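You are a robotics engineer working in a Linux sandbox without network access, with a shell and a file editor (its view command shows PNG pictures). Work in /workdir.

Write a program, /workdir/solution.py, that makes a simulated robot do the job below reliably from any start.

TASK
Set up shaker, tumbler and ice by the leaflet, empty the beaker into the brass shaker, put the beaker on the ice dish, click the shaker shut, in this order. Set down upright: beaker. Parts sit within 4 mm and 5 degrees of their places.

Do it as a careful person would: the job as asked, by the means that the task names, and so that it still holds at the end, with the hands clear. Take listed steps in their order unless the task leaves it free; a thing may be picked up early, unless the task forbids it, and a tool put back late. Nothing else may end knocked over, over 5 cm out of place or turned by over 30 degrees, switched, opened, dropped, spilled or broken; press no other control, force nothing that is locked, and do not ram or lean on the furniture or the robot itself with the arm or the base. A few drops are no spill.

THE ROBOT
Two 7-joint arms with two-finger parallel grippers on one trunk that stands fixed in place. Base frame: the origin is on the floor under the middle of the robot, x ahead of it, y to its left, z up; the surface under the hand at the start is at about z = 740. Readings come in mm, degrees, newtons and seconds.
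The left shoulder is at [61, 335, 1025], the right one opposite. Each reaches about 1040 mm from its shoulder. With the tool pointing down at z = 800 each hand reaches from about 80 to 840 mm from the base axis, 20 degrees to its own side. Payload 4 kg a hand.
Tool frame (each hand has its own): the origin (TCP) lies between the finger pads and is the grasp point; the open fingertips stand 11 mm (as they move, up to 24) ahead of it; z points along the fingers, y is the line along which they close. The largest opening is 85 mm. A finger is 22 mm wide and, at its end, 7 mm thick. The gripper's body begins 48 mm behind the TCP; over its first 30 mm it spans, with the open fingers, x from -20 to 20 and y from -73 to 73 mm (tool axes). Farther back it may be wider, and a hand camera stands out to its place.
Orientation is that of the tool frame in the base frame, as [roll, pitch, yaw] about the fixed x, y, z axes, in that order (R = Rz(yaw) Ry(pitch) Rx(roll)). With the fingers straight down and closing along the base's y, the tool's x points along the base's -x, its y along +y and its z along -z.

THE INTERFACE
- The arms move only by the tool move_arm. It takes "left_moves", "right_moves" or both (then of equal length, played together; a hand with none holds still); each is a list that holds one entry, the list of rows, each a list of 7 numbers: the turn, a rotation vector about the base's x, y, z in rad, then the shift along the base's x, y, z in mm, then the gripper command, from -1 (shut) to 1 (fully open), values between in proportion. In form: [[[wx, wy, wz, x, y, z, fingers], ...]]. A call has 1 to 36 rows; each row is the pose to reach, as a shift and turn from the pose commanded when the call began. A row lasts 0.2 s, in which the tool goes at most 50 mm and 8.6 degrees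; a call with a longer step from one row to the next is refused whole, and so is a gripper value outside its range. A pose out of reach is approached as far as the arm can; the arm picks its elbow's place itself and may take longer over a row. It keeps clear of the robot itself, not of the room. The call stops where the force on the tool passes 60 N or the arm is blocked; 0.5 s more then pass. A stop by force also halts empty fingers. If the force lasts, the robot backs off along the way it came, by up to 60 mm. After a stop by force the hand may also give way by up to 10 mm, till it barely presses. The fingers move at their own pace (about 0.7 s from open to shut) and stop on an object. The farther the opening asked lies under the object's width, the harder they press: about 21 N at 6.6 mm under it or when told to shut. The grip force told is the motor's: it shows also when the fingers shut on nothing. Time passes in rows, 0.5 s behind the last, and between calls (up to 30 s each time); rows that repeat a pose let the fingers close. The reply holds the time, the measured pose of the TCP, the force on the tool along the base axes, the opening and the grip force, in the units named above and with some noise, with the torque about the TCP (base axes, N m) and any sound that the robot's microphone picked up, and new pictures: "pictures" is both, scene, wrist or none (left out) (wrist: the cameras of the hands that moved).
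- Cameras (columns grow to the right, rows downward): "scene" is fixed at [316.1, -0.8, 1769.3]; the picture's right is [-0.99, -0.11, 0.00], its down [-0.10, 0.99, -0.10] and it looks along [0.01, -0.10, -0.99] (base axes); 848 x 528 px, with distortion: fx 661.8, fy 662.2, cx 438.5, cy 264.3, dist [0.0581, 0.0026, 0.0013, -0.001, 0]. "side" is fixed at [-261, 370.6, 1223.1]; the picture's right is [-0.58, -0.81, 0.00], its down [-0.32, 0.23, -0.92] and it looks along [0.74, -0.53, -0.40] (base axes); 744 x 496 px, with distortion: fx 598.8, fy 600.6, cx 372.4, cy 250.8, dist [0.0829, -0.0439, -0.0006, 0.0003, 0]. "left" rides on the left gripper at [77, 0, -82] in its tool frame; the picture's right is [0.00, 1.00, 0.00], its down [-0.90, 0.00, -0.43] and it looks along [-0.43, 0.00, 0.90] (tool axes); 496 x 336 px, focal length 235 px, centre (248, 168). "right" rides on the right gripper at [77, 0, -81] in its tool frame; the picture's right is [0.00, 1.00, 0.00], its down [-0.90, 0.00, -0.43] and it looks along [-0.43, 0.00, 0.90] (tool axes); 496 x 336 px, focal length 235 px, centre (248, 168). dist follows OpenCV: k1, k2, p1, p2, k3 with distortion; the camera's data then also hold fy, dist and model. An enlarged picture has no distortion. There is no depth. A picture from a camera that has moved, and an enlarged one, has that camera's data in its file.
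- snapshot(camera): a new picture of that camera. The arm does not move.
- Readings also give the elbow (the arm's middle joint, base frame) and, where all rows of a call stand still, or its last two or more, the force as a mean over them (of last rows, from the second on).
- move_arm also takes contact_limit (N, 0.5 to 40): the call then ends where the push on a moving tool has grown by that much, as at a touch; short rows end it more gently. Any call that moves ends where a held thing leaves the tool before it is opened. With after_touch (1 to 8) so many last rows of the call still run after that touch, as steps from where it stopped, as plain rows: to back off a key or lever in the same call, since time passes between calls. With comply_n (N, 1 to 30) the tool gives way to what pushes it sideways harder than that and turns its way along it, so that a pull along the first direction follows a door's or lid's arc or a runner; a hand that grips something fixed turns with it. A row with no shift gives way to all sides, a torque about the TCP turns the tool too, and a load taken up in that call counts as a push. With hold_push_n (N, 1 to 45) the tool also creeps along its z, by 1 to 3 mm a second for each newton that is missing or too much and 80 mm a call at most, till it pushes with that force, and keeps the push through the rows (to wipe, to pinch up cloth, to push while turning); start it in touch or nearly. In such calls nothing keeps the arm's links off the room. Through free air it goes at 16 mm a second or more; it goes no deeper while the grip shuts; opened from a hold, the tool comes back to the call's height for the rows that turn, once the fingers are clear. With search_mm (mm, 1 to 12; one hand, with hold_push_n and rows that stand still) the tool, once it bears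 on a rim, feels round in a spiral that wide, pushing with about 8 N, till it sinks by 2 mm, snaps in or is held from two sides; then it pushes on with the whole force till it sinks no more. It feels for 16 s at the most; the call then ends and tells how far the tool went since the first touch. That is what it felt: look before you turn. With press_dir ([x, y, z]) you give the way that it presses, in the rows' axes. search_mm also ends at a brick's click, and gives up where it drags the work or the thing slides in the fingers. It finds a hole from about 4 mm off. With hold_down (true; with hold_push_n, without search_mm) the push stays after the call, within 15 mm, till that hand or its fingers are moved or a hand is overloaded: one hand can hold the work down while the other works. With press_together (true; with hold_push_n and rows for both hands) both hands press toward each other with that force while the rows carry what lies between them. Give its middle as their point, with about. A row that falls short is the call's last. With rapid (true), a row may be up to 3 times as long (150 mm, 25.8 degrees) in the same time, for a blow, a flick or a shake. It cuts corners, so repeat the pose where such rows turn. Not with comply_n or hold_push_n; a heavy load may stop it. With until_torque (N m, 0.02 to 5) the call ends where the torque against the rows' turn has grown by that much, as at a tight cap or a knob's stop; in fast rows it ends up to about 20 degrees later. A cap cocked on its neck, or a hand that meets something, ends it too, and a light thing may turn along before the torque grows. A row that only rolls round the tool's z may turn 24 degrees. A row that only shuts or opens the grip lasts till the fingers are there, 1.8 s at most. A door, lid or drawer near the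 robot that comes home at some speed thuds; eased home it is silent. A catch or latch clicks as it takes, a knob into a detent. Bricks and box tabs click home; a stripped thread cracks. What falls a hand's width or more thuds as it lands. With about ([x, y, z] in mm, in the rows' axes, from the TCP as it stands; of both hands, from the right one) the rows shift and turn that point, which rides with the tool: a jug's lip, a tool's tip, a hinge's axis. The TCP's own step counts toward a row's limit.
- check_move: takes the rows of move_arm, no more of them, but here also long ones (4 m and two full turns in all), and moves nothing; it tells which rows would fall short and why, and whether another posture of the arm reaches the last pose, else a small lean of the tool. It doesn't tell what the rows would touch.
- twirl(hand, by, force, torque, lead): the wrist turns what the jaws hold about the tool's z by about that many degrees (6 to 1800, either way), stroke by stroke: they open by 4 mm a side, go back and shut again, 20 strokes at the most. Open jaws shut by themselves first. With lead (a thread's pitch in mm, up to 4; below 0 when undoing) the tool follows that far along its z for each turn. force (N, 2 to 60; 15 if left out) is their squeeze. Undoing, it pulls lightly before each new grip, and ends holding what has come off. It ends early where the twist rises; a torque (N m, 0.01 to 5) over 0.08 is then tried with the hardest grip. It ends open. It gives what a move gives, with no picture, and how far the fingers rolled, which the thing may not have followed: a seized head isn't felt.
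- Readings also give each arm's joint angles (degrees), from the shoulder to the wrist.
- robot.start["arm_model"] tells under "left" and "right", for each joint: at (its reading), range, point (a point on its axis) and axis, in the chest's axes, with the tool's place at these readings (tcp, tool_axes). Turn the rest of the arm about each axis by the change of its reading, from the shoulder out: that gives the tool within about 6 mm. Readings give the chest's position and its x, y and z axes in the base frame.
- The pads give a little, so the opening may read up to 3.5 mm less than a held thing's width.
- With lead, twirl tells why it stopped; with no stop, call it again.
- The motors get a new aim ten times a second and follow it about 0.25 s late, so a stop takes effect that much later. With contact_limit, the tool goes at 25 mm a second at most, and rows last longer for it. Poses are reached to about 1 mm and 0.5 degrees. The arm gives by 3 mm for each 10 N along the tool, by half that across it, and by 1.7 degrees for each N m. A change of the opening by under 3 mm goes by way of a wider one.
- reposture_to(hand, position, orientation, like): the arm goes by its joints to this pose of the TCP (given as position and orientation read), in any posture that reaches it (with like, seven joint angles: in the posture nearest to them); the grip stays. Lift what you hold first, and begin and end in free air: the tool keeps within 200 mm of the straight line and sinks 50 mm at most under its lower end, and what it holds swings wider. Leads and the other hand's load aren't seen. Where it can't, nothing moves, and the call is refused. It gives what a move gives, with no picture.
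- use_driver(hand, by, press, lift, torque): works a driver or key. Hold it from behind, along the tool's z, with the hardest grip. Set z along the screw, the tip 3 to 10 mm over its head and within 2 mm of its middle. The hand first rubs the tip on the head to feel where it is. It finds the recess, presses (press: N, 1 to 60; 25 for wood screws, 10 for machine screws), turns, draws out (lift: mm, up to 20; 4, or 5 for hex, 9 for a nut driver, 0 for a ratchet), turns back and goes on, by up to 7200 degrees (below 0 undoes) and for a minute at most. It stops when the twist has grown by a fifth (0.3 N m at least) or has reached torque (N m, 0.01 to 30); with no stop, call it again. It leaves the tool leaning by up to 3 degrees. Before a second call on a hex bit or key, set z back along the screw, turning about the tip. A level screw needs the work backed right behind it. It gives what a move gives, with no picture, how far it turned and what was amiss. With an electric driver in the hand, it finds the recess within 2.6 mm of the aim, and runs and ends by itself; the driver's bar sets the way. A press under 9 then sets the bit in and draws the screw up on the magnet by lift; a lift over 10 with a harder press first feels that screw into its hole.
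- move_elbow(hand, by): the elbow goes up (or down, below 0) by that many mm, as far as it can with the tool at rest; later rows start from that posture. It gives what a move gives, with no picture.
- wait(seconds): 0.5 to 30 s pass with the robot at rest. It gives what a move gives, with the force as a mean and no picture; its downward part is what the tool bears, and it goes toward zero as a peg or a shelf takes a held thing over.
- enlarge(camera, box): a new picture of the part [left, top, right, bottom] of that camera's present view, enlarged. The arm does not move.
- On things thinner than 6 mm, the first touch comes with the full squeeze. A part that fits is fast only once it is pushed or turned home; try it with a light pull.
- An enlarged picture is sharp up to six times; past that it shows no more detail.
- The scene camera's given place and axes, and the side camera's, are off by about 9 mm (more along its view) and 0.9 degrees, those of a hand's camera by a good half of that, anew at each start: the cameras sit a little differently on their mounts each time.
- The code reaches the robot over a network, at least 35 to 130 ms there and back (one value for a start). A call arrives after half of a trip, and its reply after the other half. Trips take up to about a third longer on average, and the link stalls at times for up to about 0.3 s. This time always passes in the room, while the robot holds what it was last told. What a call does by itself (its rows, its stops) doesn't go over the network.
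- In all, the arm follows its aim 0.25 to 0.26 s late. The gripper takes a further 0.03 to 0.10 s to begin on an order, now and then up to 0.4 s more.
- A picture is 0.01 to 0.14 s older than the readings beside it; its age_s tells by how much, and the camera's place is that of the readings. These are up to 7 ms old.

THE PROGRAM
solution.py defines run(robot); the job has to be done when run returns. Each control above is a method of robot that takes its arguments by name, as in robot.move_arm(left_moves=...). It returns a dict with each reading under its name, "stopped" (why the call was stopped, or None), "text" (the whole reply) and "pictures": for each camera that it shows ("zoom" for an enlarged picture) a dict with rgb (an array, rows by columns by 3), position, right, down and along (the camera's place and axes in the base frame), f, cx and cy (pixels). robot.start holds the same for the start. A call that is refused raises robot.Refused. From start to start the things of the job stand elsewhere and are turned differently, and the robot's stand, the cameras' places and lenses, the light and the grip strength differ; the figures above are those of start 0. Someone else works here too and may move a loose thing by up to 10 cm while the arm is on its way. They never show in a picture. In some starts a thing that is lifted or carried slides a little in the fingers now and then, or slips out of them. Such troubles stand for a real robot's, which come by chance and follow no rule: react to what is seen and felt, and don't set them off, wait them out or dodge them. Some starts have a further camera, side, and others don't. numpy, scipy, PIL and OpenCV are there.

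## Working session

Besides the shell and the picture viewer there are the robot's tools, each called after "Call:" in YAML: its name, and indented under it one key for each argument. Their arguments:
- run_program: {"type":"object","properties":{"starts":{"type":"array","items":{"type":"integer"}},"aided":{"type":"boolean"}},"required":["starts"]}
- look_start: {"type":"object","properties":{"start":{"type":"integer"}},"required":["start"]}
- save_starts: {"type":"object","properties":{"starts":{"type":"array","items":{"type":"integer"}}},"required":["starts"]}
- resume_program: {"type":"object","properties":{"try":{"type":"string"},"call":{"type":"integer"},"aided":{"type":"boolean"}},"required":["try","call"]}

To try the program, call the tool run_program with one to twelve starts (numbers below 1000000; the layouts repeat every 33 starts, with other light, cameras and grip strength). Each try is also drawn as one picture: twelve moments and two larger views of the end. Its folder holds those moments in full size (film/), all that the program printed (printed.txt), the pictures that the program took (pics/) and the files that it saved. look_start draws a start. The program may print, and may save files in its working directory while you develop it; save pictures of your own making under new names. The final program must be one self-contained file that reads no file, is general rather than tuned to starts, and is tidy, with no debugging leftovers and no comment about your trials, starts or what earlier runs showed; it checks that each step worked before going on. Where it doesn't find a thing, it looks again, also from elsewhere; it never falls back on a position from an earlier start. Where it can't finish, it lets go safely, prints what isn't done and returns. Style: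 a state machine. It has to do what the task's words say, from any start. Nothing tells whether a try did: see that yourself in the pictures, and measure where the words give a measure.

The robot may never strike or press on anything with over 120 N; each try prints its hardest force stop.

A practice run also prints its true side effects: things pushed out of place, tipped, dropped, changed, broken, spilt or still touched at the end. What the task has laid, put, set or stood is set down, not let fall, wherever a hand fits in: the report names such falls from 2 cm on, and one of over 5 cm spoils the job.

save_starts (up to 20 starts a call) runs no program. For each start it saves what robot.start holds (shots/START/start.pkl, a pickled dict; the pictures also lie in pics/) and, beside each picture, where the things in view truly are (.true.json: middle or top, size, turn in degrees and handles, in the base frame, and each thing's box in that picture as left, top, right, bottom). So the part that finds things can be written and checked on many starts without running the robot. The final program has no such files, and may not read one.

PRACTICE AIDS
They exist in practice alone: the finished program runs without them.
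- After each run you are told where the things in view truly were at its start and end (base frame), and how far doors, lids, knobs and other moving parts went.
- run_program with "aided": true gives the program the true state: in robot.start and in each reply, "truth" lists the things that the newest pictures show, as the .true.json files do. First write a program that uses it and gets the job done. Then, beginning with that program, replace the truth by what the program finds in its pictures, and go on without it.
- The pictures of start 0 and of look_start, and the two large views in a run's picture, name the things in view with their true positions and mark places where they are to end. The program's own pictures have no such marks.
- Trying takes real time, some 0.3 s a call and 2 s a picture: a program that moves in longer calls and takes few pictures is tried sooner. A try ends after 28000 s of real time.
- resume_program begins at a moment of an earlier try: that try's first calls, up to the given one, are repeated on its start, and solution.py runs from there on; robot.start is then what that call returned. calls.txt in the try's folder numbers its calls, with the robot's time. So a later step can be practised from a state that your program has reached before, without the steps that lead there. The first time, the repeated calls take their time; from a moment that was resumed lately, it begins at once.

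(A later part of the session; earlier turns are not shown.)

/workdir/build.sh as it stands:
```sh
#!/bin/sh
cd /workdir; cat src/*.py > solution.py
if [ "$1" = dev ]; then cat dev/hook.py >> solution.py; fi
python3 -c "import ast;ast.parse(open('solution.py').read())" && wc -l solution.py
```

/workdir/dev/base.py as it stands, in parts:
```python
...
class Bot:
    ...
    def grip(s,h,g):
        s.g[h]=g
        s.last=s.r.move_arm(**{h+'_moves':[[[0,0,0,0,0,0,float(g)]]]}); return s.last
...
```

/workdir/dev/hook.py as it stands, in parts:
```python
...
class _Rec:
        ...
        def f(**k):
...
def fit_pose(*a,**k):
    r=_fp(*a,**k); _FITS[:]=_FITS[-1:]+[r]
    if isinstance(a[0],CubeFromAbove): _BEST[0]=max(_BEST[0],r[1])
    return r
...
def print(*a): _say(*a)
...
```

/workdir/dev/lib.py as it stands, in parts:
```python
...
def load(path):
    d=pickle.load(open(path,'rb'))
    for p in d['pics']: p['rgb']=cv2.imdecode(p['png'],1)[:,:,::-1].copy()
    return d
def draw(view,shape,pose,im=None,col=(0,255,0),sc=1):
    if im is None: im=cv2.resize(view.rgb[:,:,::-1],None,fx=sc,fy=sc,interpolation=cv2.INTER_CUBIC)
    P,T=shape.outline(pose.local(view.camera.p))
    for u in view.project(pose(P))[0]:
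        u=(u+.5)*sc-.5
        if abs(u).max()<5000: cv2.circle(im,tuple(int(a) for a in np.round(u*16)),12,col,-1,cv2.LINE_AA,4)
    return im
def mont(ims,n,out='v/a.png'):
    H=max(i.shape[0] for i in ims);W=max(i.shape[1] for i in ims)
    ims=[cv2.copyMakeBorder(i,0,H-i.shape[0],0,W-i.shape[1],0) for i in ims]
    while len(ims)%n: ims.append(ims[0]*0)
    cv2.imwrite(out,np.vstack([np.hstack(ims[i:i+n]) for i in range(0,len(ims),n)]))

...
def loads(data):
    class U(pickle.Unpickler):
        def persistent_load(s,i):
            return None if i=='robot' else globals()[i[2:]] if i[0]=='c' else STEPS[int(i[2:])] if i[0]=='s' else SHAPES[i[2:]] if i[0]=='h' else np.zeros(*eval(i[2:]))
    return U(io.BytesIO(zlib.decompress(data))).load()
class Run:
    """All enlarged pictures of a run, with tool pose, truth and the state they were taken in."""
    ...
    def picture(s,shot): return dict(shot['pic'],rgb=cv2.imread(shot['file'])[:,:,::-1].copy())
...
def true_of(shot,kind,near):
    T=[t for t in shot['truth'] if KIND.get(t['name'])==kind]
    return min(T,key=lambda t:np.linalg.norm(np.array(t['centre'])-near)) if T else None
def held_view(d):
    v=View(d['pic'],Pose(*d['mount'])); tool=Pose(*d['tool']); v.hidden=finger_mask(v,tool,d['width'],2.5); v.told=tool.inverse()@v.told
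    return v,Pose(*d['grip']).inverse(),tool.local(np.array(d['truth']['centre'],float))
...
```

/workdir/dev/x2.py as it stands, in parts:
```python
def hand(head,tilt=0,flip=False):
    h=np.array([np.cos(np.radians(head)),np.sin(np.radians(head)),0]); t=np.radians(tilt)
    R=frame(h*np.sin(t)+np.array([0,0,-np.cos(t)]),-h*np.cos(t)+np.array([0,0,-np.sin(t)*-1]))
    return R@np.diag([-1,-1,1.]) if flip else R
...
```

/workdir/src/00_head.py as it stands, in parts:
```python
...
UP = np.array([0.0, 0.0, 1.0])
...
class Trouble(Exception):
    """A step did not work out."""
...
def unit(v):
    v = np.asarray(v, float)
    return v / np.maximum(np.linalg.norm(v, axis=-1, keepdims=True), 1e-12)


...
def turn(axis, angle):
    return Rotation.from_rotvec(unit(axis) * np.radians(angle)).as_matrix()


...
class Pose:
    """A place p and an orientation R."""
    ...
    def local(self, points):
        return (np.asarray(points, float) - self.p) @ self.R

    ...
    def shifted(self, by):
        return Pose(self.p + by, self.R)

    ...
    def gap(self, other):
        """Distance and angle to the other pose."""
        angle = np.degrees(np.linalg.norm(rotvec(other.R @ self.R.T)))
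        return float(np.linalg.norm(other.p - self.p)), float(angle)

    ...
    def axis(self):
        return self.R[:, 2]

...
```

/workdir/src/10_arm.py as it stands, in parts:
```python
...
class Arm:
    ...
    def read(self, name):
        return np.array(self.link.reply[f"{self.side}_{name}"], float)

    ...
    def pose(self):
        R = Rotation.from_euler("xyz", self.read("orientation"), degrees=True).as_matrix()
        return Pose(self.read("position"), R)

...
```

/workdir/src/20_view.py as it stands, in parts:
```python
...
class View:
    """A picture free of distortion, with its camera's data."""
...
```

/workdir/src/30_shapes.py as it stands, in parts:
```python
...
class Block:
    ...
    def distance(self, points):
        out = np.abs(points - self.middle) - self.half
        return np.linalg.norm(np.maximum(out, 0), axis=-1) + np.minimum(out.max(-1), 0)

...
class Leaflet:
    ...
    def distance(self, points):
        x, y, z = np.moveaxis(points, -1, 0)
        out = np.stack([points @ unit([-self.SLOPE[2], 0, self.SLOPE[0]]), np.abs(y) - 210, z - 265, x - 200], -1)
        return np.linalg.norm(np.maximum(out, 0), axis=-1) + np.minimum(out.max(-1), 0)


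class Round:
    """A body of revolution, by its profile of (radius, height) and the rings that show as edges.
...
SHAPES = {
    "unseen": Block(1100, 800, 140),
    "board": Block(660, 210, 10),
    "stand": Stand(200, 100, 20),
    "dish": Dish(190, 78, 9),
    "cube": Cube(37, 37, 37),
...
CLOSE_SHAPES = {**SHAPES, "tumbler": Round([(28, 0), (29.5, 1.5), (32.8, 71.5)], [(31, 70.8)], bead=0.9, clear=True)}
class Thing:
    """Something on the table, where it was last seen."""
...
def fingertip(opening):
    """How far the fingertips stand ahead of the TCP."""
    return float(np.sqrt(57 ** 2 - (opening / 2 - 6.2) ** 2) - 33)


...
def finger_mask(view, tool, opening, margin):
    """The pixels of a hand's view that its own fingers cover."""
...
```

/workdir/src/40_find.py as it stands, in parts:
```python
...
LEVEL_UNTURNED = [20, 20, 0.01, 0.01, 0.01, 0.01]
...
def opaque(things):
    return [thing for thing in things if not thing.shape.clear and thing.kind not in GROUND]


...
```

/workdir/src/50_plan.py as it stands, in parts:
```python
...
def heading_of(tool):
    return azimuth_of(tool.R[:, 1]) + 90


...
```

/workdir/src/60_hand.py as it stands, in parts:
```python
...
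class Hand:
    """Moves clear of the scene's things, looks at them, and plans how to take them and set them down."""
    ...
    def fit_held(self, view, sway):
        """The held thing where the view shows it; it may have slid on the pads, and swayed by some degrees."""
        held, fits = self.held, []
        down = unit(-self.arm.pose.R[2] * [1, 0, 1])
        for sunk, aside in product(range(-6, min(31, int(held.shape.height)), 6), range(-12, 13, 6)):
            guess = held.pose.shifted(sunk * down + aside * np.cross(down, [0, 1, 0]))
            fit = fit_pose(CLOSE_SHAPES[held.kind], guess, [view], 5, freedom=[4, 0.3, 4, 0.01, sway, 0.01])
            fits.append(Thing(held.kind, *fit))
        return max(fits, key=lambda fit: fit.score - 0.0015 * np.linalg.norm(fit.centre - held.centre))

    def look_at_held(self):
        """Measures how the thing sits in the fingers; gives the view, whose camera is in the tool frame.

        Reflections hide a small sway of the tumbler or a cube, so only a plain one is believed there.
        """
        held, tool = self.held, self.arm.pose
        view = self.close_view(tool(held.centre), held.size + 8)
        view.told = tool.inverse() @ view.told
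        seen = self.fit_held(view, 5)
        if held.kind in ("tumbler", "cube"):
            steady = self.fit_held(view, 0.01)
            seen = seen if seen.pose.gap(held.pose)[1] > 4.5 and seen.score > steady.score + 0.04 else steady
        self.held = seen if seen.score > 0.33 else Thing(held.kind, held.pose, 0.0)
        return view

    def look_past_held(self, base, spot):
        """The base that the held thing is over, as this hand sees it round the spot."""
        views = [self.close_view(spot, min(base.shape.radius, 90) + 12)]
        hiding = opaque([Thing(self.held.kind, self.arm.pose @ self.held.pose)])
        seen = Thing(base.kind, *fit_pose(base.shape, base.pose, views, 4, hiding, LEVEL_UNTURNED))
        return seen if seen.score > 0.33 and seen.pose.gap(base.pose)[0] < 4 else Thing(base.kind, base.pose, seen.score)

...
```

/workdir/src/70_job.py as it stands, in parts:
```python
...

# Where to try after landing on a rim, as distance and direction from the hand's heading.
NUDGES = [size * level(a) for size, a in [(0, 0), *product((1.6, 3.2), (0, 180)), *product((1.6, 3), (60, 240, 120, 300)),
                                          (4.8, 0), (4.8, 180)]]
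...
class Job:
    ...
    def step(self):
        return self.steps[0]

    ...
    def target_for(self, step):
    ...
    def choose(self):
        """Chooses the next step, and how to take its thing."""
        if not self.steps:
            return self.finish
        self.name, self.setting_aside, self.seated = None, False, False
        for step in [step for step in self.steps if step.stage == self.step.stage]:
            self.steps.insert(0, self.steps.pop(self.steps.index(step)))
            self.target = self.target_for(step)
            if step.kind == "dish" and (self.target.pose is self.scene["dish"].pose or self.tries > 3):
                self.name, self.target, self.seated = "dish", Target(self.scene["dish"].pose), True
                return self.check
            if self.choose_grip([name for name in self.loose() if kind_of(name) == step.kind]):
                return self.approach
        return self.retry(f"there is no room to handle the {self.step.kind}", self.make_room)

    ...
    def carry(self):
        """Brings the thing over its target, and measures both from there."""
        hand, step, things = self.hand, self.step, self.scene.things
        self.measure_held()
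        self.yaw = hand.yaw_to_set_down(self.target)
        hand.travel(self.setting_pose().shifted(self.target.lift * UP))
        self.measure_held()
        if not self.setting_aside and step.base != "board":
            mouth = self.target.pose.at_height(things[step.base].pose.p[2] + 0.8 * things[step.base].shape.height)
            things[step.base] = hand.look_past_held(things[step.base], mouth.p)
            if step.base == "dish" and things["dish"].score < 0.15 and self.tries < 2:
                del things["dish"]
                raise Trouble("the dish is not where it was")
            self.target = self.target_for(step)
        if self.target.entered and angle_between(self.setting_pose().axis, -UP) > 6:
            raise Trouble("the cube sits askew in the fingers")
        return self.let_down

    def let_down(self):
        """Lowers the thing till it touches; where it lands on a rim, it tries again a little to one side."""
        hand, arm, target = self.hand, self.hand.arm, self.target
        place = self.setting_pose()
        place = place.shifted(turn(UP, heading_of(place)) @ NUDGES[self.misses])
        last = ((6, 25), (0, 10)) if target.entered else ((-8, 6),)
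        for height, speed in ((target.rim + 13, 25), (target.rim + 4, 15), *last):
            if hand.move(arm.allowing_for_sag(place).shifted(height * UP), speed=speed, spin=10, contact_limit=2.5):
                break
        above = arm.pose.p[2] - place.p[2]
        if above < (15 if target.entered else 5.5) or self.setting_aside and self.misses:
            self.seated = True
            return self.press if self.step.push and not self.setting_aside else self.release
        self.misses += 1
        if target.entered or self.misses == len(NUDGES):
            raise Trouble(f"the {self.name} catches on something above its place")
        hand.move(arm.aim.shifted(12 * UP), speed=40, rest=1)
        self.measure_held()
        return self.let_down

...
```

```bash
cd /workdir && python3 dev/t39.py 025 | tail -5; python3 dev/t39.py 018 | tail -5; cat runs/025_start37/log.txt | grep -n -B12 -A14 "askew" | cut -c1-200; grep -B4 -A6 "not where" runs/025_start44/log.txt | cut -c1-220
```

```text
shaker 9 e,F,bias [ 0.45 -0.19  0.34  0.   -0.22  0.44] [0.67 0.38 0.65 0.63 1.06 0.58]
tumbler 8 e,F,bias [ 0.   -0.09  0.51  0.12 -0.86 -0.07] [0.47 0.46 0.74 0.47 1.34 0.28]
strainer 8 e,F,bias [-0.12  0.13 -0.31  0.23  0.48 -0.21] [0.38 0.32 0.72 0.4  0.53 0.37]
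lid 8 e,F,bias [-0.3  -0.19 -0.85  0.26  0.62 -0.3 ] [0.29 0.21 0.6  0.36 0.35 0.63]
cap 8 e,F,bias [ 0.06  0.13 -0.28  0.12  0.02  0.02] [0.31 0.27 0.43 0.39 0.74 0.53]
shaker 10 e,F,bias [ 0.06  0.03  0.28  0.01  0.6  -0.06] [0.74 0.37 0.57 0.43 0.79 0.54]
tumbler 29 e,F,bias [ 0.01  0.1  -0.13 -0.26  3.28 -0.27] [1.39 1.24 0.35 0.43 1.63 0.8 ]
strainer 8 e,F,bias [-0.17 -0.   -0.47 -0.2   0.41  0.38] [0.52 0.51 0.8  0.76 0.68 0.49]
lid 8 e,F,bias [-0.26 -0.17 -0.08 -0.19  0.26  0.12] [0.31 0.36 0.68 0.5  0.75 0.44]
cap 8 e,F,bias [-0.21 -0.11  0.2  -0.05 -0.4   0.24] [0.3  0.51 0.63 0.97 0.4  0.44]
38-  #177 hover 0.66 moved [-0.8  0.4 -0. ] err[-1.7 -0.3  0.5] t0/0 y0
39-  #182 held 0.67 w36.9 prior err[-0.7 -0.  -0.7] t0/0 y-0 fit err[-1.2  2.  -2.9] t0/0 y-1
40-  #185 held 0.71 w36.9 prior err[-1.1  1.  -2.8] t0/0 y-0 fit err[-1.8 -0.7 -1.1] t0/0 y-0
41-     base shaker 0.54 [-1.1 -1.3  0. ] err[-1.4 -0.9 -0.5] t0/0
42-  #190 down [-0.6 -0.4  0.9] head -90 miss 0 [-0.4  0.2 -0.4]
43-[258s #196]  ice check [-0.1 -1.  -0. ] rim 0.67 best 0.82 true [(0, -1, 817, 0), (-1, 0, 780, 0)]
44-Done: the second cube in the shaker
45-[258s #196] choose cube 1 left grip [ 0.  0. 47.] head -86 lean 0
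46-  #199 hover 0.72 moved [-0.9 -1.1 -0. ] err[-1.5 -0.7  0.5] t0/0 y0
47-  #204 held 0.74 w36.7 prior err[ 0.5 -1.3 -0.1] t0/0 y0 fit err[ -1.4  12.6 -30.8] t8/0 y0
48-  #207 held 0.73 w36.7 prior err[ -1.5   8.4 -32.5] t0/8 y0 fit err[ -1.7   9.3 -34.2] t0/8 y0
49-     base tumbler 0.54 [-1.1 -1.1  0. ] err[-1.5 -0.5 -0.4] t0/0
50:Trouble: the cube sits askew in the fingers
51-  #210 held 0.76 w36.7 prior err[ -0.8  10.  -33.7] t0/8 y0 fit err[ -0.7   9.6 -32.5] t0/8 y0
52-  #213 held 0.73 w36.7 prior err[ -2.2   9.6 -33. ] t0/8 y-0 fit err[ -2.1  10.  -33.5] t0/8 y-0
53-  #216 down [-0.2 -0.1 -7.7] head -86 miss 0 [-0.6 -0.3  0.3]
54-[302s #236] stock stand 1.00 [518. -69. 760.] t0 | leaflet 0.64 [ 800. -116.  806.] t0 | dish 0.62 [454. 158. 755.] t0 | beaker 0.62 [635. 287. 796.] t0 | lid 0.60 [373. -54. 775.] t7 | strainer 0.
55-[302s #236] choose cube 1 left grip [ 0.  0. 47.] head 4 lean 0
56-  #239 hover 0.55 moved [-0.6 -0.7  0. ] err[-0.7 -0.3  0.5] t0/0 y0
57-  #244 held 0.73 w36.8 prior err[-1.3  0.7  0. ] t0/0 y0 fit err[-2.5  0.1 -1.4] t0/0 y0
58-  #247 held 0.75 w36.8 prior err[ 0.1  2.2 -1.8] t0/0 y-0 fit err[-1.   0.2 -1. ] t0/0 y-0
59-     base tumbler 0.62 [-0.4 -0.  -0. ] err[-1.9 -0.5 -0.4] t0/0
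60-  #252 down [-0.4  0.1 -0.4] head 270 miss 0 [0.8 0.7 0. ]
61-[332s #258]  ice check [-0.5 -0.6 -0. ] rim 0.79 best 0.63 true [(-1, -1, 784, 0)]
62-Done: the third cube in the tumbler
63-   reposture left
64-[347s #266]  check 0.70 off [-1.   0.2  0. ] err[-2.2 -0.2  0.5] t0/0 free 0.73 err[-2.3  0.   0.5] t2/0
[90s #88] ice [(0.55, 'err[-0.7 -0.9  0.5] t0/0 y-1'), (0.51, 'err[-0.7  0.1  0.5] t0/0 y1'), (0.47, 'err[-0.9 -0.   0.5] t0/0 y-1')]
   reposture left
[102s #92] choose shaker right grip [-4.3 -4.3 79.5] head 45 lean 61
  #95 hover 0.00 moved [-2.9  3.7  0. ] err[-37.3  59.4   2.3] t1/0
Trouble: the shaker is not where it was
[124s #115] stock stand 1.00 [517. -20. 760.] t0 | leaflet 0.57 [788. -52. 806.] t0 | dish 0.78 [455. 207. 755.] t0 | beaker 0.65 [558. 306. 806.] t0 | lid 0.60 [ 378. -103.  775.] t8 | strainer 0.56 [ 521. -321.  763.] 
[124s #115] choose shaker left grip [ 0.   6.1 79.5] head 270 lean 60
  #118 hover 0.49 moved [-0.   0.6  0. ] err[-0.5  0.4 -0.3] t0/0
  #121 hover 0.52 moved [-0.4  0.4  0. ] err[-0.9  0.2 -0.3] t0/0
  #126 held 0.50 w77.8 prior err[-0.2  0.6 -0.9] t0/0 fit err[-1.2  1.8  0.2] t2/0
  #129 held 0.64 w77.8 prior err[0.1 1.5 1. ] t0/1 fit err[-0.8 -0.4  0.4] t1/1
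```

```bash
cd /workdir && grep -l "held.pkl" dev/*.py; cat dev/t14.py; grep -l "dump.*held.pkl" dev/*.py | head -1 | xargs cat
```

```text
dev/t22.py
dev/t23.py
dev/t24.py
dev/t27.py
dev/t28.py
dev/t28b.py
dev/t30.py
dev/t31.py
exec(open('/workdir/dev/lib.py').read())
rows=[]
for name in sys.argv[1:]:
    r=Run(name); seen=set(); out=[]
    for sh in r.shots:
        if sh['state']!='carry': continue
        j=loads(sh['ck'][3]); held=j.hand.held; key=(j.name,)
        if key in seen: continue
        seen.add(key)
        v=r.view(sh); v.told=sh['tool'].inverse()@v.told
        pose,score=fit_pose(held.shape,held.pose,[v],3,freedom=[4,0.3,4,0.5,5,0.5])
        t=true_of(sh,held.kind,sh['tool'].p); c=sh['tool'].local(np.array(t['centre'],float))
        e=pose(held.shape.middle)-c; e0=held.centre-c
        rows.append((name,sh['side'],held.kind,e,e0)); out.append(f"{sh['side'][0]} {held.kind[:4]}[{e[0]:.1f} {e[1]:.1f} {e[2]:.1f}]")
    print(name[4:],' '.join(out))
for k in HOLDS:
    E=np.array([r[3] for r in rows if r[2]==k]);E0=np.array([r[4] for r in rows if r[2]==k])
    if len(E): print(k,len(E),'fit',E.mean(0),E.std(0),'prior',E0.mean(0),E0.std(0))
exec(open('/workdir/dev/lib.py').read())
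D=[]
for d in sorted(glob.glob('runs/01[68]_start*')):
    name=d.split('/')[-1]
    try: r=Run(name)
    except Exception as e: continue
    n=0
    for sh in r.shots:
        if sh['state'] not in('carry','let_down','pour') or not sh['file']: continue
        try: j=loads(sh['ck'][3])
        except Exception as e: continue
        held=j.hand.held
        if held is None: continue
        t=true_of(sh,held.kind,sh['tool'].p)
        if t is None: continue
        first=[s for s in r.shots if s['ck'] is sh['ck']][0] is sh
        if not first: continue
        pic=r.picture(sh)
        D.append(dict(run=name,call=sh['call'],kind=held.kind,state=sh['state'],pic=pic,mount=(r.mount[sh['side']].p,r.mount[sh['side']].R),tool=(sh['tool'].p,sh['tool'].R),width=sh['width'],grip=(j.grip.p,j.grip.R),truth=t,side=sh['side']))
pickle.dump(D,open('data/held.pkl','wb'))
from collections import Counter
print(Counter((d['run'][:3],d['kind'],d['state']) for d in D))
```

```bash
cd /workdir && cat dev/t31.py; cat > dev/t40.py <<'EOF'
# in-hand dataset: every look_at_held picture (first two shots of a carry), with the prior of the state
exec(open('/workdir/dev/lib.py').read())
D=[]
for name in sorted(os.listdir('runs')):
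    if name[:3] not in sys.argv[1:]: continue
    try: r=Run(name)
    except Exception as e: continue
    for sh in r.shots:
        if sh['state'] not in('carry',) or not sh['file']: continue
        j=loads(sh['ck'][3]); held=j.hand.held
        k=[s for s in r.shots if s['ck'] is sh['ck']].index(sh) if False else [s['call'] for s in r.shots if s['ck'] is sh['ck']].index(sh['call'])
        if held is None or k>1: continue
        t=true_of(sh,held.kind,sh['tool'].p)
        if t is None: continue
        D.append(dict(run=name,call=sh['call'],kind=held.kind,k=k,pic=r.picture(sh),mount=(r.mount[sh['side']].p,r.mount[sh['side']].R),tool=(sh['tool'].p,sh['tool'].R),width=sh['width'],grip=(j.grip.p,j.grip.R),prior=(held.pose.p,held.pose.R),truth=t,side=sh['side']))
pickle.dump(D,open('data/held2.pkl','wb')); print(len(D))
EOF
python3 dev/t40.py 025
cat > dev/t41.py <<'EOF'
exec(open('/workdir/dev/lib.py').read())
D=pickle.load(open('data/held2.pkl','rb'))
d=[d for d in D if d['run']=='025_start37' and d['call']==204][0]
v,g,c=held_view(d); held=Thing('cube',Pose(*d['prior']))
F=[]
for sunk,aside in product(range(-6,31,6),range(-12,13,6)):
    p,s=fit_pose(CLOSE_SHAPES['cube'],held.pose.shifted([aside,0,sunk]),[v],5,freedom=[4,.3,4,.01,5,.01]); F.append((s,p))
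F.sort(key=lambda a:-a[0])
for s,p in F[:12]: print(round(s,2),p(held.shape.middle)-c,round(p.gap(held.pose)[1],1))
true=[a for a in F if np.linalg.norm(a[1](held.shape.middle)-c)<3][0]
mont([draw(v,held.shape,F[0][1],sc=1.6),draw(v,held.shape,true[1],sc=1.6)],2)
EOF
python3 dev/t41.py
```

```text
exec(open('/workdir/dev/lib.py').read())
D=[d for d in pickle.load(open('data/held.pkl','rb')) if d['state']=='carry']
seen={};R={}
for d in D:
    key=(d['run'],d['kind'])
    if key in seen and (d['kind']!='cube' or d['call']-seen[key]<15): continue
    seen[key]=d['call']
    v,prior,c=held_view(d); sh=CLOSE_SHAPES[d['kind']]; tool=Pose(*d['tool'])
    def best(F): return max((fit_pose(sh,prior.shifted([a,0,b]),[v],5,freedom=F) for a in(-6,0,6) for b in (-6,0,6)),key=lambda f:f[1])
    p,s=best(BETWEEN_PADS); q,s2=best([4,.3,4,.3,.01,.3])
    t=d['truth']['tilt']; t=min(t%90,90-t%90)
    R.setdefault(d['kind'],[]).append((t,np.degrees(rotvec(p.R@prior.R.T))[1],s-s2,(p(sh.middle)-c)[0],(q(sh.middle)-c)[0]))
for k,a in R.items():
    a=np.array(sorted(a)); print(k,'x err free',a[:,3].mean().round(1),a[:,3].std().round(1),'fixed',a[:,4].mean().round(1),a[:,4].std().round(1)); print('   ',' '.join(f'{t:.0f}:{f:+.1f}({100*s:.0f})' for t,f,s,_,_ in a))
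148
0.74 [-13.08   0.5   31.45] 7.1
0.74 [-13.24   0.44  31.65] 6.9
0.74 [-13.13   0.46  31.48] 6.9
0.74 [-12.99   0.46  31.28] 6.9
0.72 [-12.86   0.47  31.13] 7.6
0.72 [-12.92   0.42  31.18] 7.0
0.72 [-12.92   0.42  31.2 ] 7.1
0.7 [-12.6    0.48  30.8 ] 7.8
0.65 [-0.94  0.83  3.39] 1.1
0.65 [-0.93  0.86  3.44] 0.6
0.64 [-0.97  0.87  3.47] 0.8
0.64 [-0.9   0.85  3.24] 1.0
```

View /workdir/v/a.png

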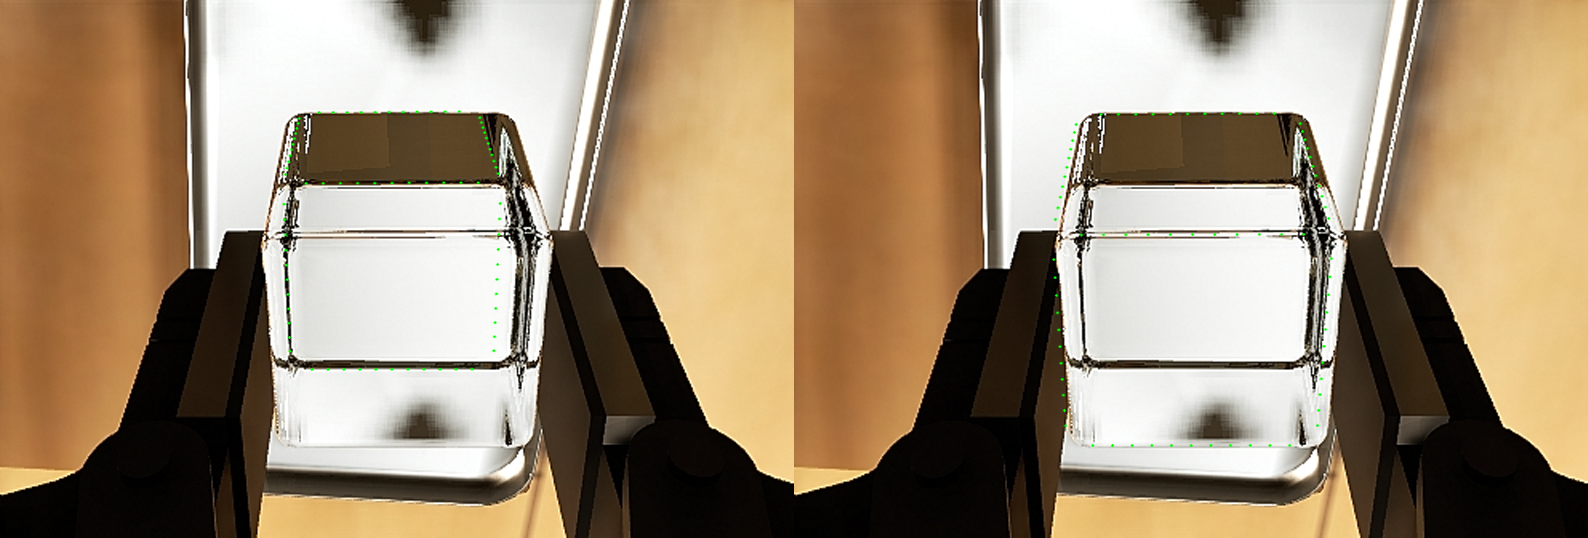

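```bash
cd /workdir && cat > dev/t42.py <<'EOF'
# pairs (held picture, base picture) at the target
exec(open('/workdir/dev/lib.py').read())
D=[]
for name in sorted(os.listdir('runs')):
    if name[:3] not in sys.argv[1:]: continue
    try: r=Run(name)
    except Exception as e: continue
    for c in r.ck:
        if c[1]!='carry': continue
        S=[s for s in r.shots if s['ck'] is c]
        if not S or not all(s['file'] for s in S): continue
        j=loads(c[3]); held=j.hand.held
        if j.setting_aside or j.step.base=='board' or len(S)<2 or held is None: continue
        a,b=S[-2:]
        if a['tool'].gap(b['tool'])[0]>1: continue
        t=true_of(a,held.kind,a['tool'].p); tb=true_of(b,j.step.base,j.target.pose.p)
        if t is None or tb is None: continue
        base=j.scene[j.step.base]
        D.append(dict(run=name,call=a['call'],kind=held.kind,pic=r.picture(a),pic2=r.picture(b),mount=(r.mount[a['side']].p,r.mount[a['side']].R),tool=(a['tool'].p,a['tool'].R),width=a['width'],grip=(j.grip.p,j.grip.R),prior=(held.pose.p,held.pose.R),truth=t,tb=tb,base=base.kind,basepose=(base.pose.p,base.pose.R)))
pickle.dump(D,open('data/pairs.pkl','wb')); print(len(D))
EOF
python3 dev/t42.py 018 025
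cat > dev/t43.py <<'EOF'
exec(open('/workdir/dev/lib.py').read())
D=pickle.load(open('data/pairs.pkl','rb'))
def heldfit(d,v,fy):
    held=Thing(d['kind'],Pose(*d['prior'])); c=Pose(*d['tool']).local(np.array(d['truth']['centre'],float))
    g=held.pose.shifted((c-held.centre)*[1,0,1]); sway=.01 if d['kind'] in('cube','tumbler') else 5
    return Thing(d['kind'],*max((fit_pose(CLOSE_SHAPES[d['kind']],g.shifted([a,0,b]),[v],5,freedom=[4,fy,4,.01,sway,.01]) for a in(-3,3) for b in(-3,3)),key=lambda f:f[1]))
def basefit(d,h,shapes=SHAPES):
    tool=Pose(*d['tool']); v=View(d['pic2'],Pose(*d['mount'])); v.hidden=finger_mask(v,tool,d['width'],2.5)
    return Thing(d['base'],*fit_pose(shapes[d['base']],Pose(*d['basepose']),[v],4,opaque([Thing(h.kind,tool@h.pose)]),LEVEL_UNTURNED))
if __name__=='__main__':
  for fy in (.3,2):
    R={}
    for d in D:
        v,g,c=held_view(d); tool=Pose(*d['tool']); h=heldfit(d,v,fy); b=basefit(d,h); H=turn(UP,heading_of(tool))
        eh=(tool(h.centre)-d['truth']['centre'])@H; eb=(b.centre-d['tb']['centre'])@H
        R.setdefault((d['kind'],d['base']),[]).append([*eh,*eb[:2],*(eb-eh)[:2],h.score,b.score])
    print('fy',fy)
    for k,a in R.items(): a=np.array(a); print(f'{k[0][:5]:6}{k[1][:5]:6}{len(a):3}','held',a[:,:3].mean(0).round(1),a[:,:3].std(0).round(1),'base',a[:,3:5].mean(0).round(1),a[:,3:5].std(0).round(1),'diff',a[:,5:7].mean(0).round(1),a[:,5:7].std(0).round(1),'sc',a[:,7].min().round(2),a[:,7].mean().round(2),a[:,8].min().round(2))
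EOF
python3 dev/t43.py
```

```text
121
fy 0.3
cube  shake  32 held [-0.6 -0.2 -1.7] [1.  0.6 1.4] base [ 0.4 -0.1] [0.9 0.7] diff [1.  0.1] [0.8 0.6] sc 0.65 0.72 0.42
cube  tumbl  17 held [-0.9 -0.1 -2. ] [1.6 0.6 2.7] base [ 0.4 -0.2] [0.7 0.8] diff [ 1.2 -0.1] [1.2 0.6] sc 0.64 0.72 0.53
strai shake  16 held [-0.9  0.2  0. ] [0.8 0.6 0.4] base [-0.3  0.3] [0.8 0.7] diff [0.6 0.1] [0.6 0.6] sc 0.59 0.66 0.23
lid   shake  16 held [-0.2 -0.   0.4] [0.7 0.6 0.7] base [0.1 0.1] [0.8 0.8] diff [0.3 0.1] [0.8 0.5] sc 0.55 0.58 0.46
cap   lid    16 held [-0.8  0.1 -0.5] [0.8 0.5 0.4] base [-0.9  0.1] [0.6 0.5] diff [-0.1  0. ] [0.6 0.5] sc 0.68 0.72 0.49
shake stand   8 held [ 0.2 -0.3  0.7] [1.1 0.8 0.4] base [0.1 0.1] [0.7 0.8] diff [-0.1  0.4] [0.9 0.6] sc 0.53 0.61 0.0
tumbl stand   8 held [-0.   0.1 -0.5] [1.1 0.7 1.3] base [-0.8  0. ] [0.7 0.6] diff [-0.7 -0.1] [1.4 0.4] sc 0.64 0.67 0.34
beake dish    8 held [-0.5 -0.4 -0.2] [0.7 1.1 0.3] base [-1.5 -0.9] [2.1 0.9] diff [-1.  -0.5] [1.6 1.5] sc 0.67 0.72 0.33
fy 2
cube  shake  32 held [-0.3 -0.3 -1.2] [0.9 0.8 0.7] base [ 0.4 -0.1] [0.9 0.7] diff [0.7 0.2] [0.6 0.5] sc 0.67 0.74 0.42
cube  tumbl  17 held [-0.7 -0.2 -1.6] [1.1 0.9 1. ] base [ 0.4 -0.2] [0.7 0.8] diff [1.1 0.1] [0.8 0.6] sc 0.67 0.74 0.53
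strai shake  16 held [-0.9  0.2  0.1] [0.8 0.6 0.4] base [-0.3  0.3] [0.8 0.7] diff [0.6 0.1] [0.6 0.6] sc 0.59 0.66 0.23
lid   shake  16 held [-0.2 -0.   0.4] [0.7 0.7 0.7] base [0.1 0.1] [0.8 0.8] diff [0.3 0.1] [0.7 0.5] sc 0.55 0.59 0.46
cap   lid    16 held [-0.8  0.1 -0.4] [0.8 0.5 0.4] base [-0.9  0.1] [0.6 0.5] diff [-0.1  0. ] [0.6 0.5] sc 0.67 0.73 0.49
shake stand   8 held [ 0.3 -0.3  0.7] [1.1 0.8 0.4] base [0.1 0.1] [0.7 0.8] diff [-0.2  0.4] [0.9 0.6] sc 0.54 0.61 0.0
tumbl stand   8 held [-0.1  0.3 -0.6] [1.1 0.7 1.4] base [-0.8  0. ] [0.7 0.6] diff [-0.7 -0.3] [1.2 0.5] sc 0.63 0.68 0.34
beake dish    8 held [-0.5 -0.4 -0.3] [0.7 1.1 0.3] base [-1.5 -0.9] [2.1 0.9] diff [-1.  -0.5] [1.6 1.4] sc 0.67 0.73 0.33
```

```bash
cd /workdir && cat > dev/t44.py <<'EOF'
# things that moved while far from both hands
import pickle,sys,os,numpy as np
for name in sorted(os.listdir('runs')):
    if name[:3] not in sys.argv[1:] or not os.path.exists(f'runs/{name}/log.pkl'): continue
    D=pickle.load(open(f'runs/{name}/log.pkl','rb')); L=D['log']; ck=D.get('ck',[]); last={}; out=[]; tool={}; near={}
    for i,(n,k,r) in enumerate([('s',{},D['start'])]+L):
        if isinstance(r,str): continue
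        for s in('left','right'):
            if s+'_position' in r: tool[s]=np.array(r[s+'_position'])
        for nm,p in last.items():
            if min(np.linalg.norm(t-p) for t in tool.values())<62: near[nm]=1
        for t in r.get('truth') or []:
            nm=t['name']; p=np.array(t['centre'])
            if 'cube' in nm: continue
            if nm in last and np.linalg.norm(p-last[nm])>6 and nm not in near:
                c=[a for a in ck if a[0]<i]; out.append(f"{nm} {p-last[nm]} #{i} {c[-1][1:3] if c else 'survey'}")
            last[nm]=p
    if out: print(name,out)
EOF
python3 dev/t44.py 007 008 010 011 012 016 018 025; grep -h "Trouble" runs/0{16,18,25}*/log.txt | sort | uniq -c
```

```text
016_start22 ["low tumbler [86. 15. -7.] #159 ('approach', 'tumbler')"]
025_start44 ["brass shaker [ 33. -56.   0.] #94 ('approach', 'shaker')"]
      3 Trouble at 'carry': the arm finds no way there
      1 Trouble at 'carry': the tumbler slipped out of the fingers
      7 Trouble at 'choose': there is no room to take the shaker
      1 Trouble at 'grasp': the cap slipped out of the fingers
      1 Trouble at 'grasp': the lid slipped out of the fingers
     12 Trouble at 'let_down': the cap caught on something above its place
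      3 Trouble at 'let_down': the lid caught on something above its place
     10 Trouble at 'let_down': the shaker caught on something above its place
      9 Trouble at 'let_down': the tumbler caught on something above its place
      1 Trouble at 'look_again': the arm finds no way there
      2 Trouble at 'pour': there is no clear way
      7 Trouble at 'pour': there is no way to pour from this grip
      4 Trouble at 'recover': the arm fell short
      7 Trouble at 'survey': the stand is not seen well
      1 Trouble at setting down: the arm finds no way there
      1 Trouble: the arm fell short
      1 Trouble: the cap slipped out of the fingers
      1 Trouble: the cube sits askew in the fingers
      1 Trouble: the shaker is not where it was
      1 Trouble: the tumbler catches on something above its place
      1 Trouble: the tumbler is not where it was
```

```bash
cd /workdir && cat > dev/t45.py <<'EOF'
exec(open('/workdir/dev/t43.py').read().split("if __name__")[0])
S=[d for d in D if d['kind']=='lid' and d['run'][:3]=='025']
ims=[]
for d in S[:2]:
    v,g,c=held_view(d); h=heldfit(d,v,2); b=basefit(d,h); tool=Pose(*d['tool'])
    v2=View(d['pic2'],Pose(*d['mount']))
    ims+=[draw(v,h.shape,h.pose,sc=1.6),draw(v2,b.shape,b.pose,sc=1.6)]
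mont(ims,2)
for d in [d for d in D if d['kind']=='lid']:
    v,g,c=held_view(d); h=heldfit(d,v,2); tool=Pose(*d['tool']); H=turn(UP,heading_of(tool))
    print(d['run'],'true tilt',d['truth']['tilt'],'est',np.degrees((tool@h.pose).axis@H)[:2].round(1),'tool',np.degrees(-tool.axis@H)[:2].round(1))
EOF
python3 dev/t45.py
```

```text
018_start36 true tilt 0 est [0.7 0.1] tool [0.1 0.1]
018_start41 true tilt 0 est [ 1.  -0.3] tool [15.  -0.3]
018_start49 true tilt 1 est [0.1 0. ] tool [-0.1  0. ]
018_start50 true tilt 1 est [0.2 0.1] tool [0.  0.1]
018_start55 true tilt 0 est [0.4 0.1] tool [0.2 0.1]
018_start59 true tilt 0 est [ 0.6 -0.2] tool [14.8 -0.2]
018_start62 true tilt 2 est [ 0.2 -0.5] tool [14.8 -0.5]
018_start96 true tilt 1 est [ 1.  -0.2] tool [ 0.1 -0.2]
025_start34 true tilt 1 est [ 0.1 -0.3] tool [-1.  -0.3]
025_start35 true tilt 1 est [ 0.1 -0.2] tool [-0.5 -0.2]
025_start37 true tilt 1 est [-0.1 -0. ] tool [-0.9  0. ]
025_start39 true tilt 0 est [0.  0.1] tool [-0.9  0.1]
025_start40 true tilt 1 est [ 0.3 -0.3] tool [-0.4 -0.3]
025_start43 true tilt 0 est [ 0.3 -0.2] tool [ 0.2 -0.2]
025_start44 true tilt 1 est [-0.   0.2] tool [-0.6  0.2]
025_start46 true tilt 1 est [-0.6 -0.1] tool [-1.1 -0.1]
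```

View /workdir/v/a.png

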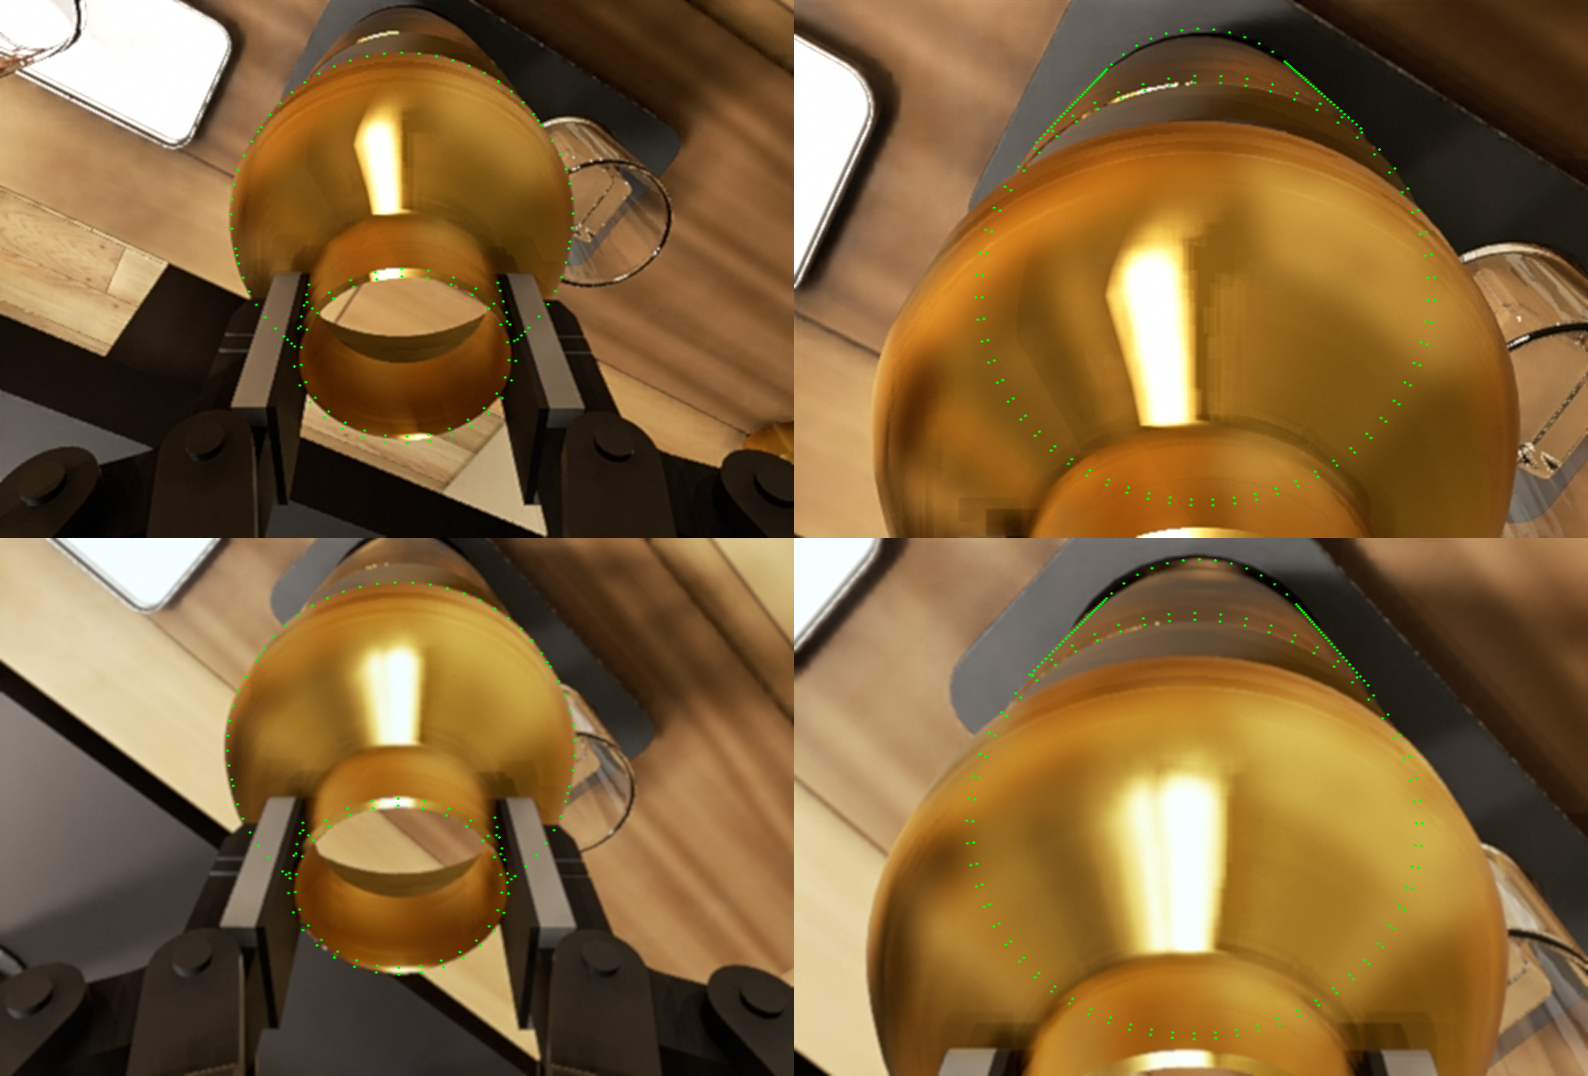

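```bash
cd /workdir && cat > dev/t46.py <<'EOF'
exec(open('/workdir/dev/t43.py').read().split("if __name__")[0])
S=[d for d in D if d['kind']=='lid']
H_=[heldfit(d,held_view(d)[0],2) for d in S]
for name,shape in [('now',SHAPES['shaker']),
  ('a',Round([(33.4,0),(35,3),(41.5,117.3)],[(41.5,117.3)])),
  ('b',Round([(33.4,0),(35,3),(41.5,117.3)],[(41.1,118.9)])),
  ('c',Round([(33.4,0),(35,3),(41.5,117.3)],[(41.1,118.9),(35.4,119.2)])),
  ('d',Round([(33.4,0),(35,3),(41.5,117.3)],[(41.3,117.8)],bead=.4)),
  ('e',Round([(33.4,0),(35,3),(41.5,117.3)],[(41.3,118.2)])),
  ]:
    R=[]
    for d,h in zip(S,H_):
        tool=Pose(*d['tool']); b=basefit(d,h,{'shaker':shape}); H=turn(UP,heading_of(tool))
        eh=(tool(h.centre)-d['truth']['centre'])@H; eb=(b.centre-d['tb']['centre'])@H
        R.append([*eb[:2],*(eb-eh)[:2],b.score])
    R=np.array(R); print(name,R.mean(0),R.std(0))
EOF
python3 dev/t46.py
```

```text
now [0.14 0.08 0.33 0.1  0.52] [0.78 0.82 0.75 0.54 0.04]
a [0.   0.23 0.2  0.25 0.49] [1.01 0.86 1.03 0.62 0.04]
b [0.12 0.05 0.31 0.07 0.53] [0.69 0.78 0.67 0.49 0.03]
c [0.11 0.05 0.3  0.07 0.53] [0.69 0.76 0.67 0.48 0.03]
d [-0.14  0.15  0.05  0.17  0.49] [0.87 0.85 0.87 0.6  0.03]
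e [0.04 0.11 0.24 0.13 0.5 ] [0.78 0.82 0.79 0.55 0.04]
```

```bash
cd /workdir && python3 - <<'EOF'
p='src/60_hand.py'; s=open(p).read()
old=s[s.index('        held, fits = self.held, []\n'):s.index('    def look_at_held')]
new='''        held, fits = self.held, [Thing(self.held.kind, self.held.pose, 0.0)]
        down = unit(-self.arm.pose.R[2] * [1, 0, 1])
        pads = np.array([(x, 0, fingertip(self.arm.width) - z) for x in (-10, 0, 10) for z in range(0, 40, 5)])
        for sunk, aside in product(range(-6, 31, 6), range(-12, 13, 6)):
            guess = held.pose.shifted(sunk * down + aside * np.cross(down, [0, 1, 0]))
            fit = Thing(held.kind, *fit_pose(CLOSE_SHAPES[held.kind], guess, [view], 5, freedom=[4, 2, 4, 0.01, sway, 0.01]))
            if fit.distance(pads).min() < 0:
                fits.append(fit)
        return max(fits, key=lambda fit: fit.score - 0.0015 * np.linalg.norm(fit.centre - held.centre))

'''
s=s.replace(old,new)
open(p,'w').write(s)

p='src/70_job.py'; s=open(p).read()
old=s[s.index('            things[step.base] = hand.look_past_held'):s.index('            self.target = self.target_for(step)\n        if self.target.entered and')]
new='''            base = hand.look_past_held(things[step.base], mouth.p)
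            if step.base != "dish":
                things[step.base] = base
            elif base.score < 0.15 and self.tries < 2:
                del things["dish"]
                raise Trouble("the dish is not where it was")
'''
s=s.replace(old,new)
s=s.replace('''        place = place.shifted(turn(UP, heading_of(place)) @ NUDGES[self.misses])
        last = ((6, 25), (0, 10)) if target.entered else ((-8, 6),)''','''        nudge = NUDGES[self.misses] - [SEEN_SHORT.get(hand.held.kind, 0), 0, 0]
        place = place.shifted(turn(UP, heading_of(place)) @ nudge)
        last = ((6, 25), (0, 10)) if target.entered else ((-8, 6), (-40, 12))''')
s=s.replace('''# Where to try after''','''# By how much a held thing stands farther out towards the camera than its outline makes it seem.
SEEN_SHORT = {"cube": 0.7, "strainer": 0.4, "lid": 0.7}

# Where to try after''')
open(p,'w').write(s)
EOF
cat > dev/t47.py <<'EOF'
exec(open('/workdir/dev/lib.py').read())
D=pickle.load(open('data/held2.pkl','rb'))
class A: pass
R={}
for d in D:
    v,g,c=held_view(d); h=Hand.__new__(Hand); h.arm=A(); h.arm.pose=Pose(*d['tool']); h.arm.width=d['width']; h.held=Thing(d['kind'],Pose(*d['prior']))
    def cv(*a):
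        v=held_view(d)[0]; v.told=h.arm.pose@v.told; return v
    h.close_view=cv; t0=time.time(); h.look_at_held(); e=h.held.centre-c
    R.setdefault(d['kind'],[]).append([*e,h.held.score,time.time()-t0])
    if np.linalg.norm(e)>3.5: print(d['run'],d['call'],d['kind'],e,round(h.held.score,2))
for k,a in R.items(): a=np.array(a); print(k,len(a),a.mean(0),a.std(0),a[:,3].min().round(2))
EOF
python3 dev/t47.py
```

```text
025_start37 207 cube [-1.5   1.8   4.27] 0.69
025_start37 210 cube [ 2.96  0.95 15.27] 0.58
025_start37 213 cube [-1.14  3.   14.73] 0.64
025_start37 244 cube [-2.9   0.91  2.1 ] 0.74
025_start39 217 cube [-2.8   1.03  3.15] 0.72
shaker 16 [ 0.53  0.24 -0.47  0.59  0.34] [0.86 0.79 0.98 0.05 0.05] 0.5
tumbler 16 [-0.09 -0.01  0.13  0.67  0.77] [1.09 0.77 1.18 0.03 0.13] 0.63
cube 52 [-0.28  0.56  1.84  0.74  0.63] [1.11 0.92 2.76 0.04 0.12] 0.58
beaker 16 [-0.68  0.43 -0.37  0.73  0.36] [0.67 1.08 0.74 0.03 0.07] 0.67
strainer 16 [-1.03 -0.08 -0.06  0.64  0.53] [0.64 0.58 0.61 0.03 0.1 ] 0.6
lid 16 [-0.02  0.15 -0.47  0.61  0.47] [0.8  0.74 0.64 0.03 0.07] 0.55
cap 16 [-0.48  0.14  0.46  0.74  0.33] [0.85 0.63 0.57 0.03 0.04] 0.68
```

```bash
cd /workdir && ./build.sh dev
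```

```text
2186 solution.py
```

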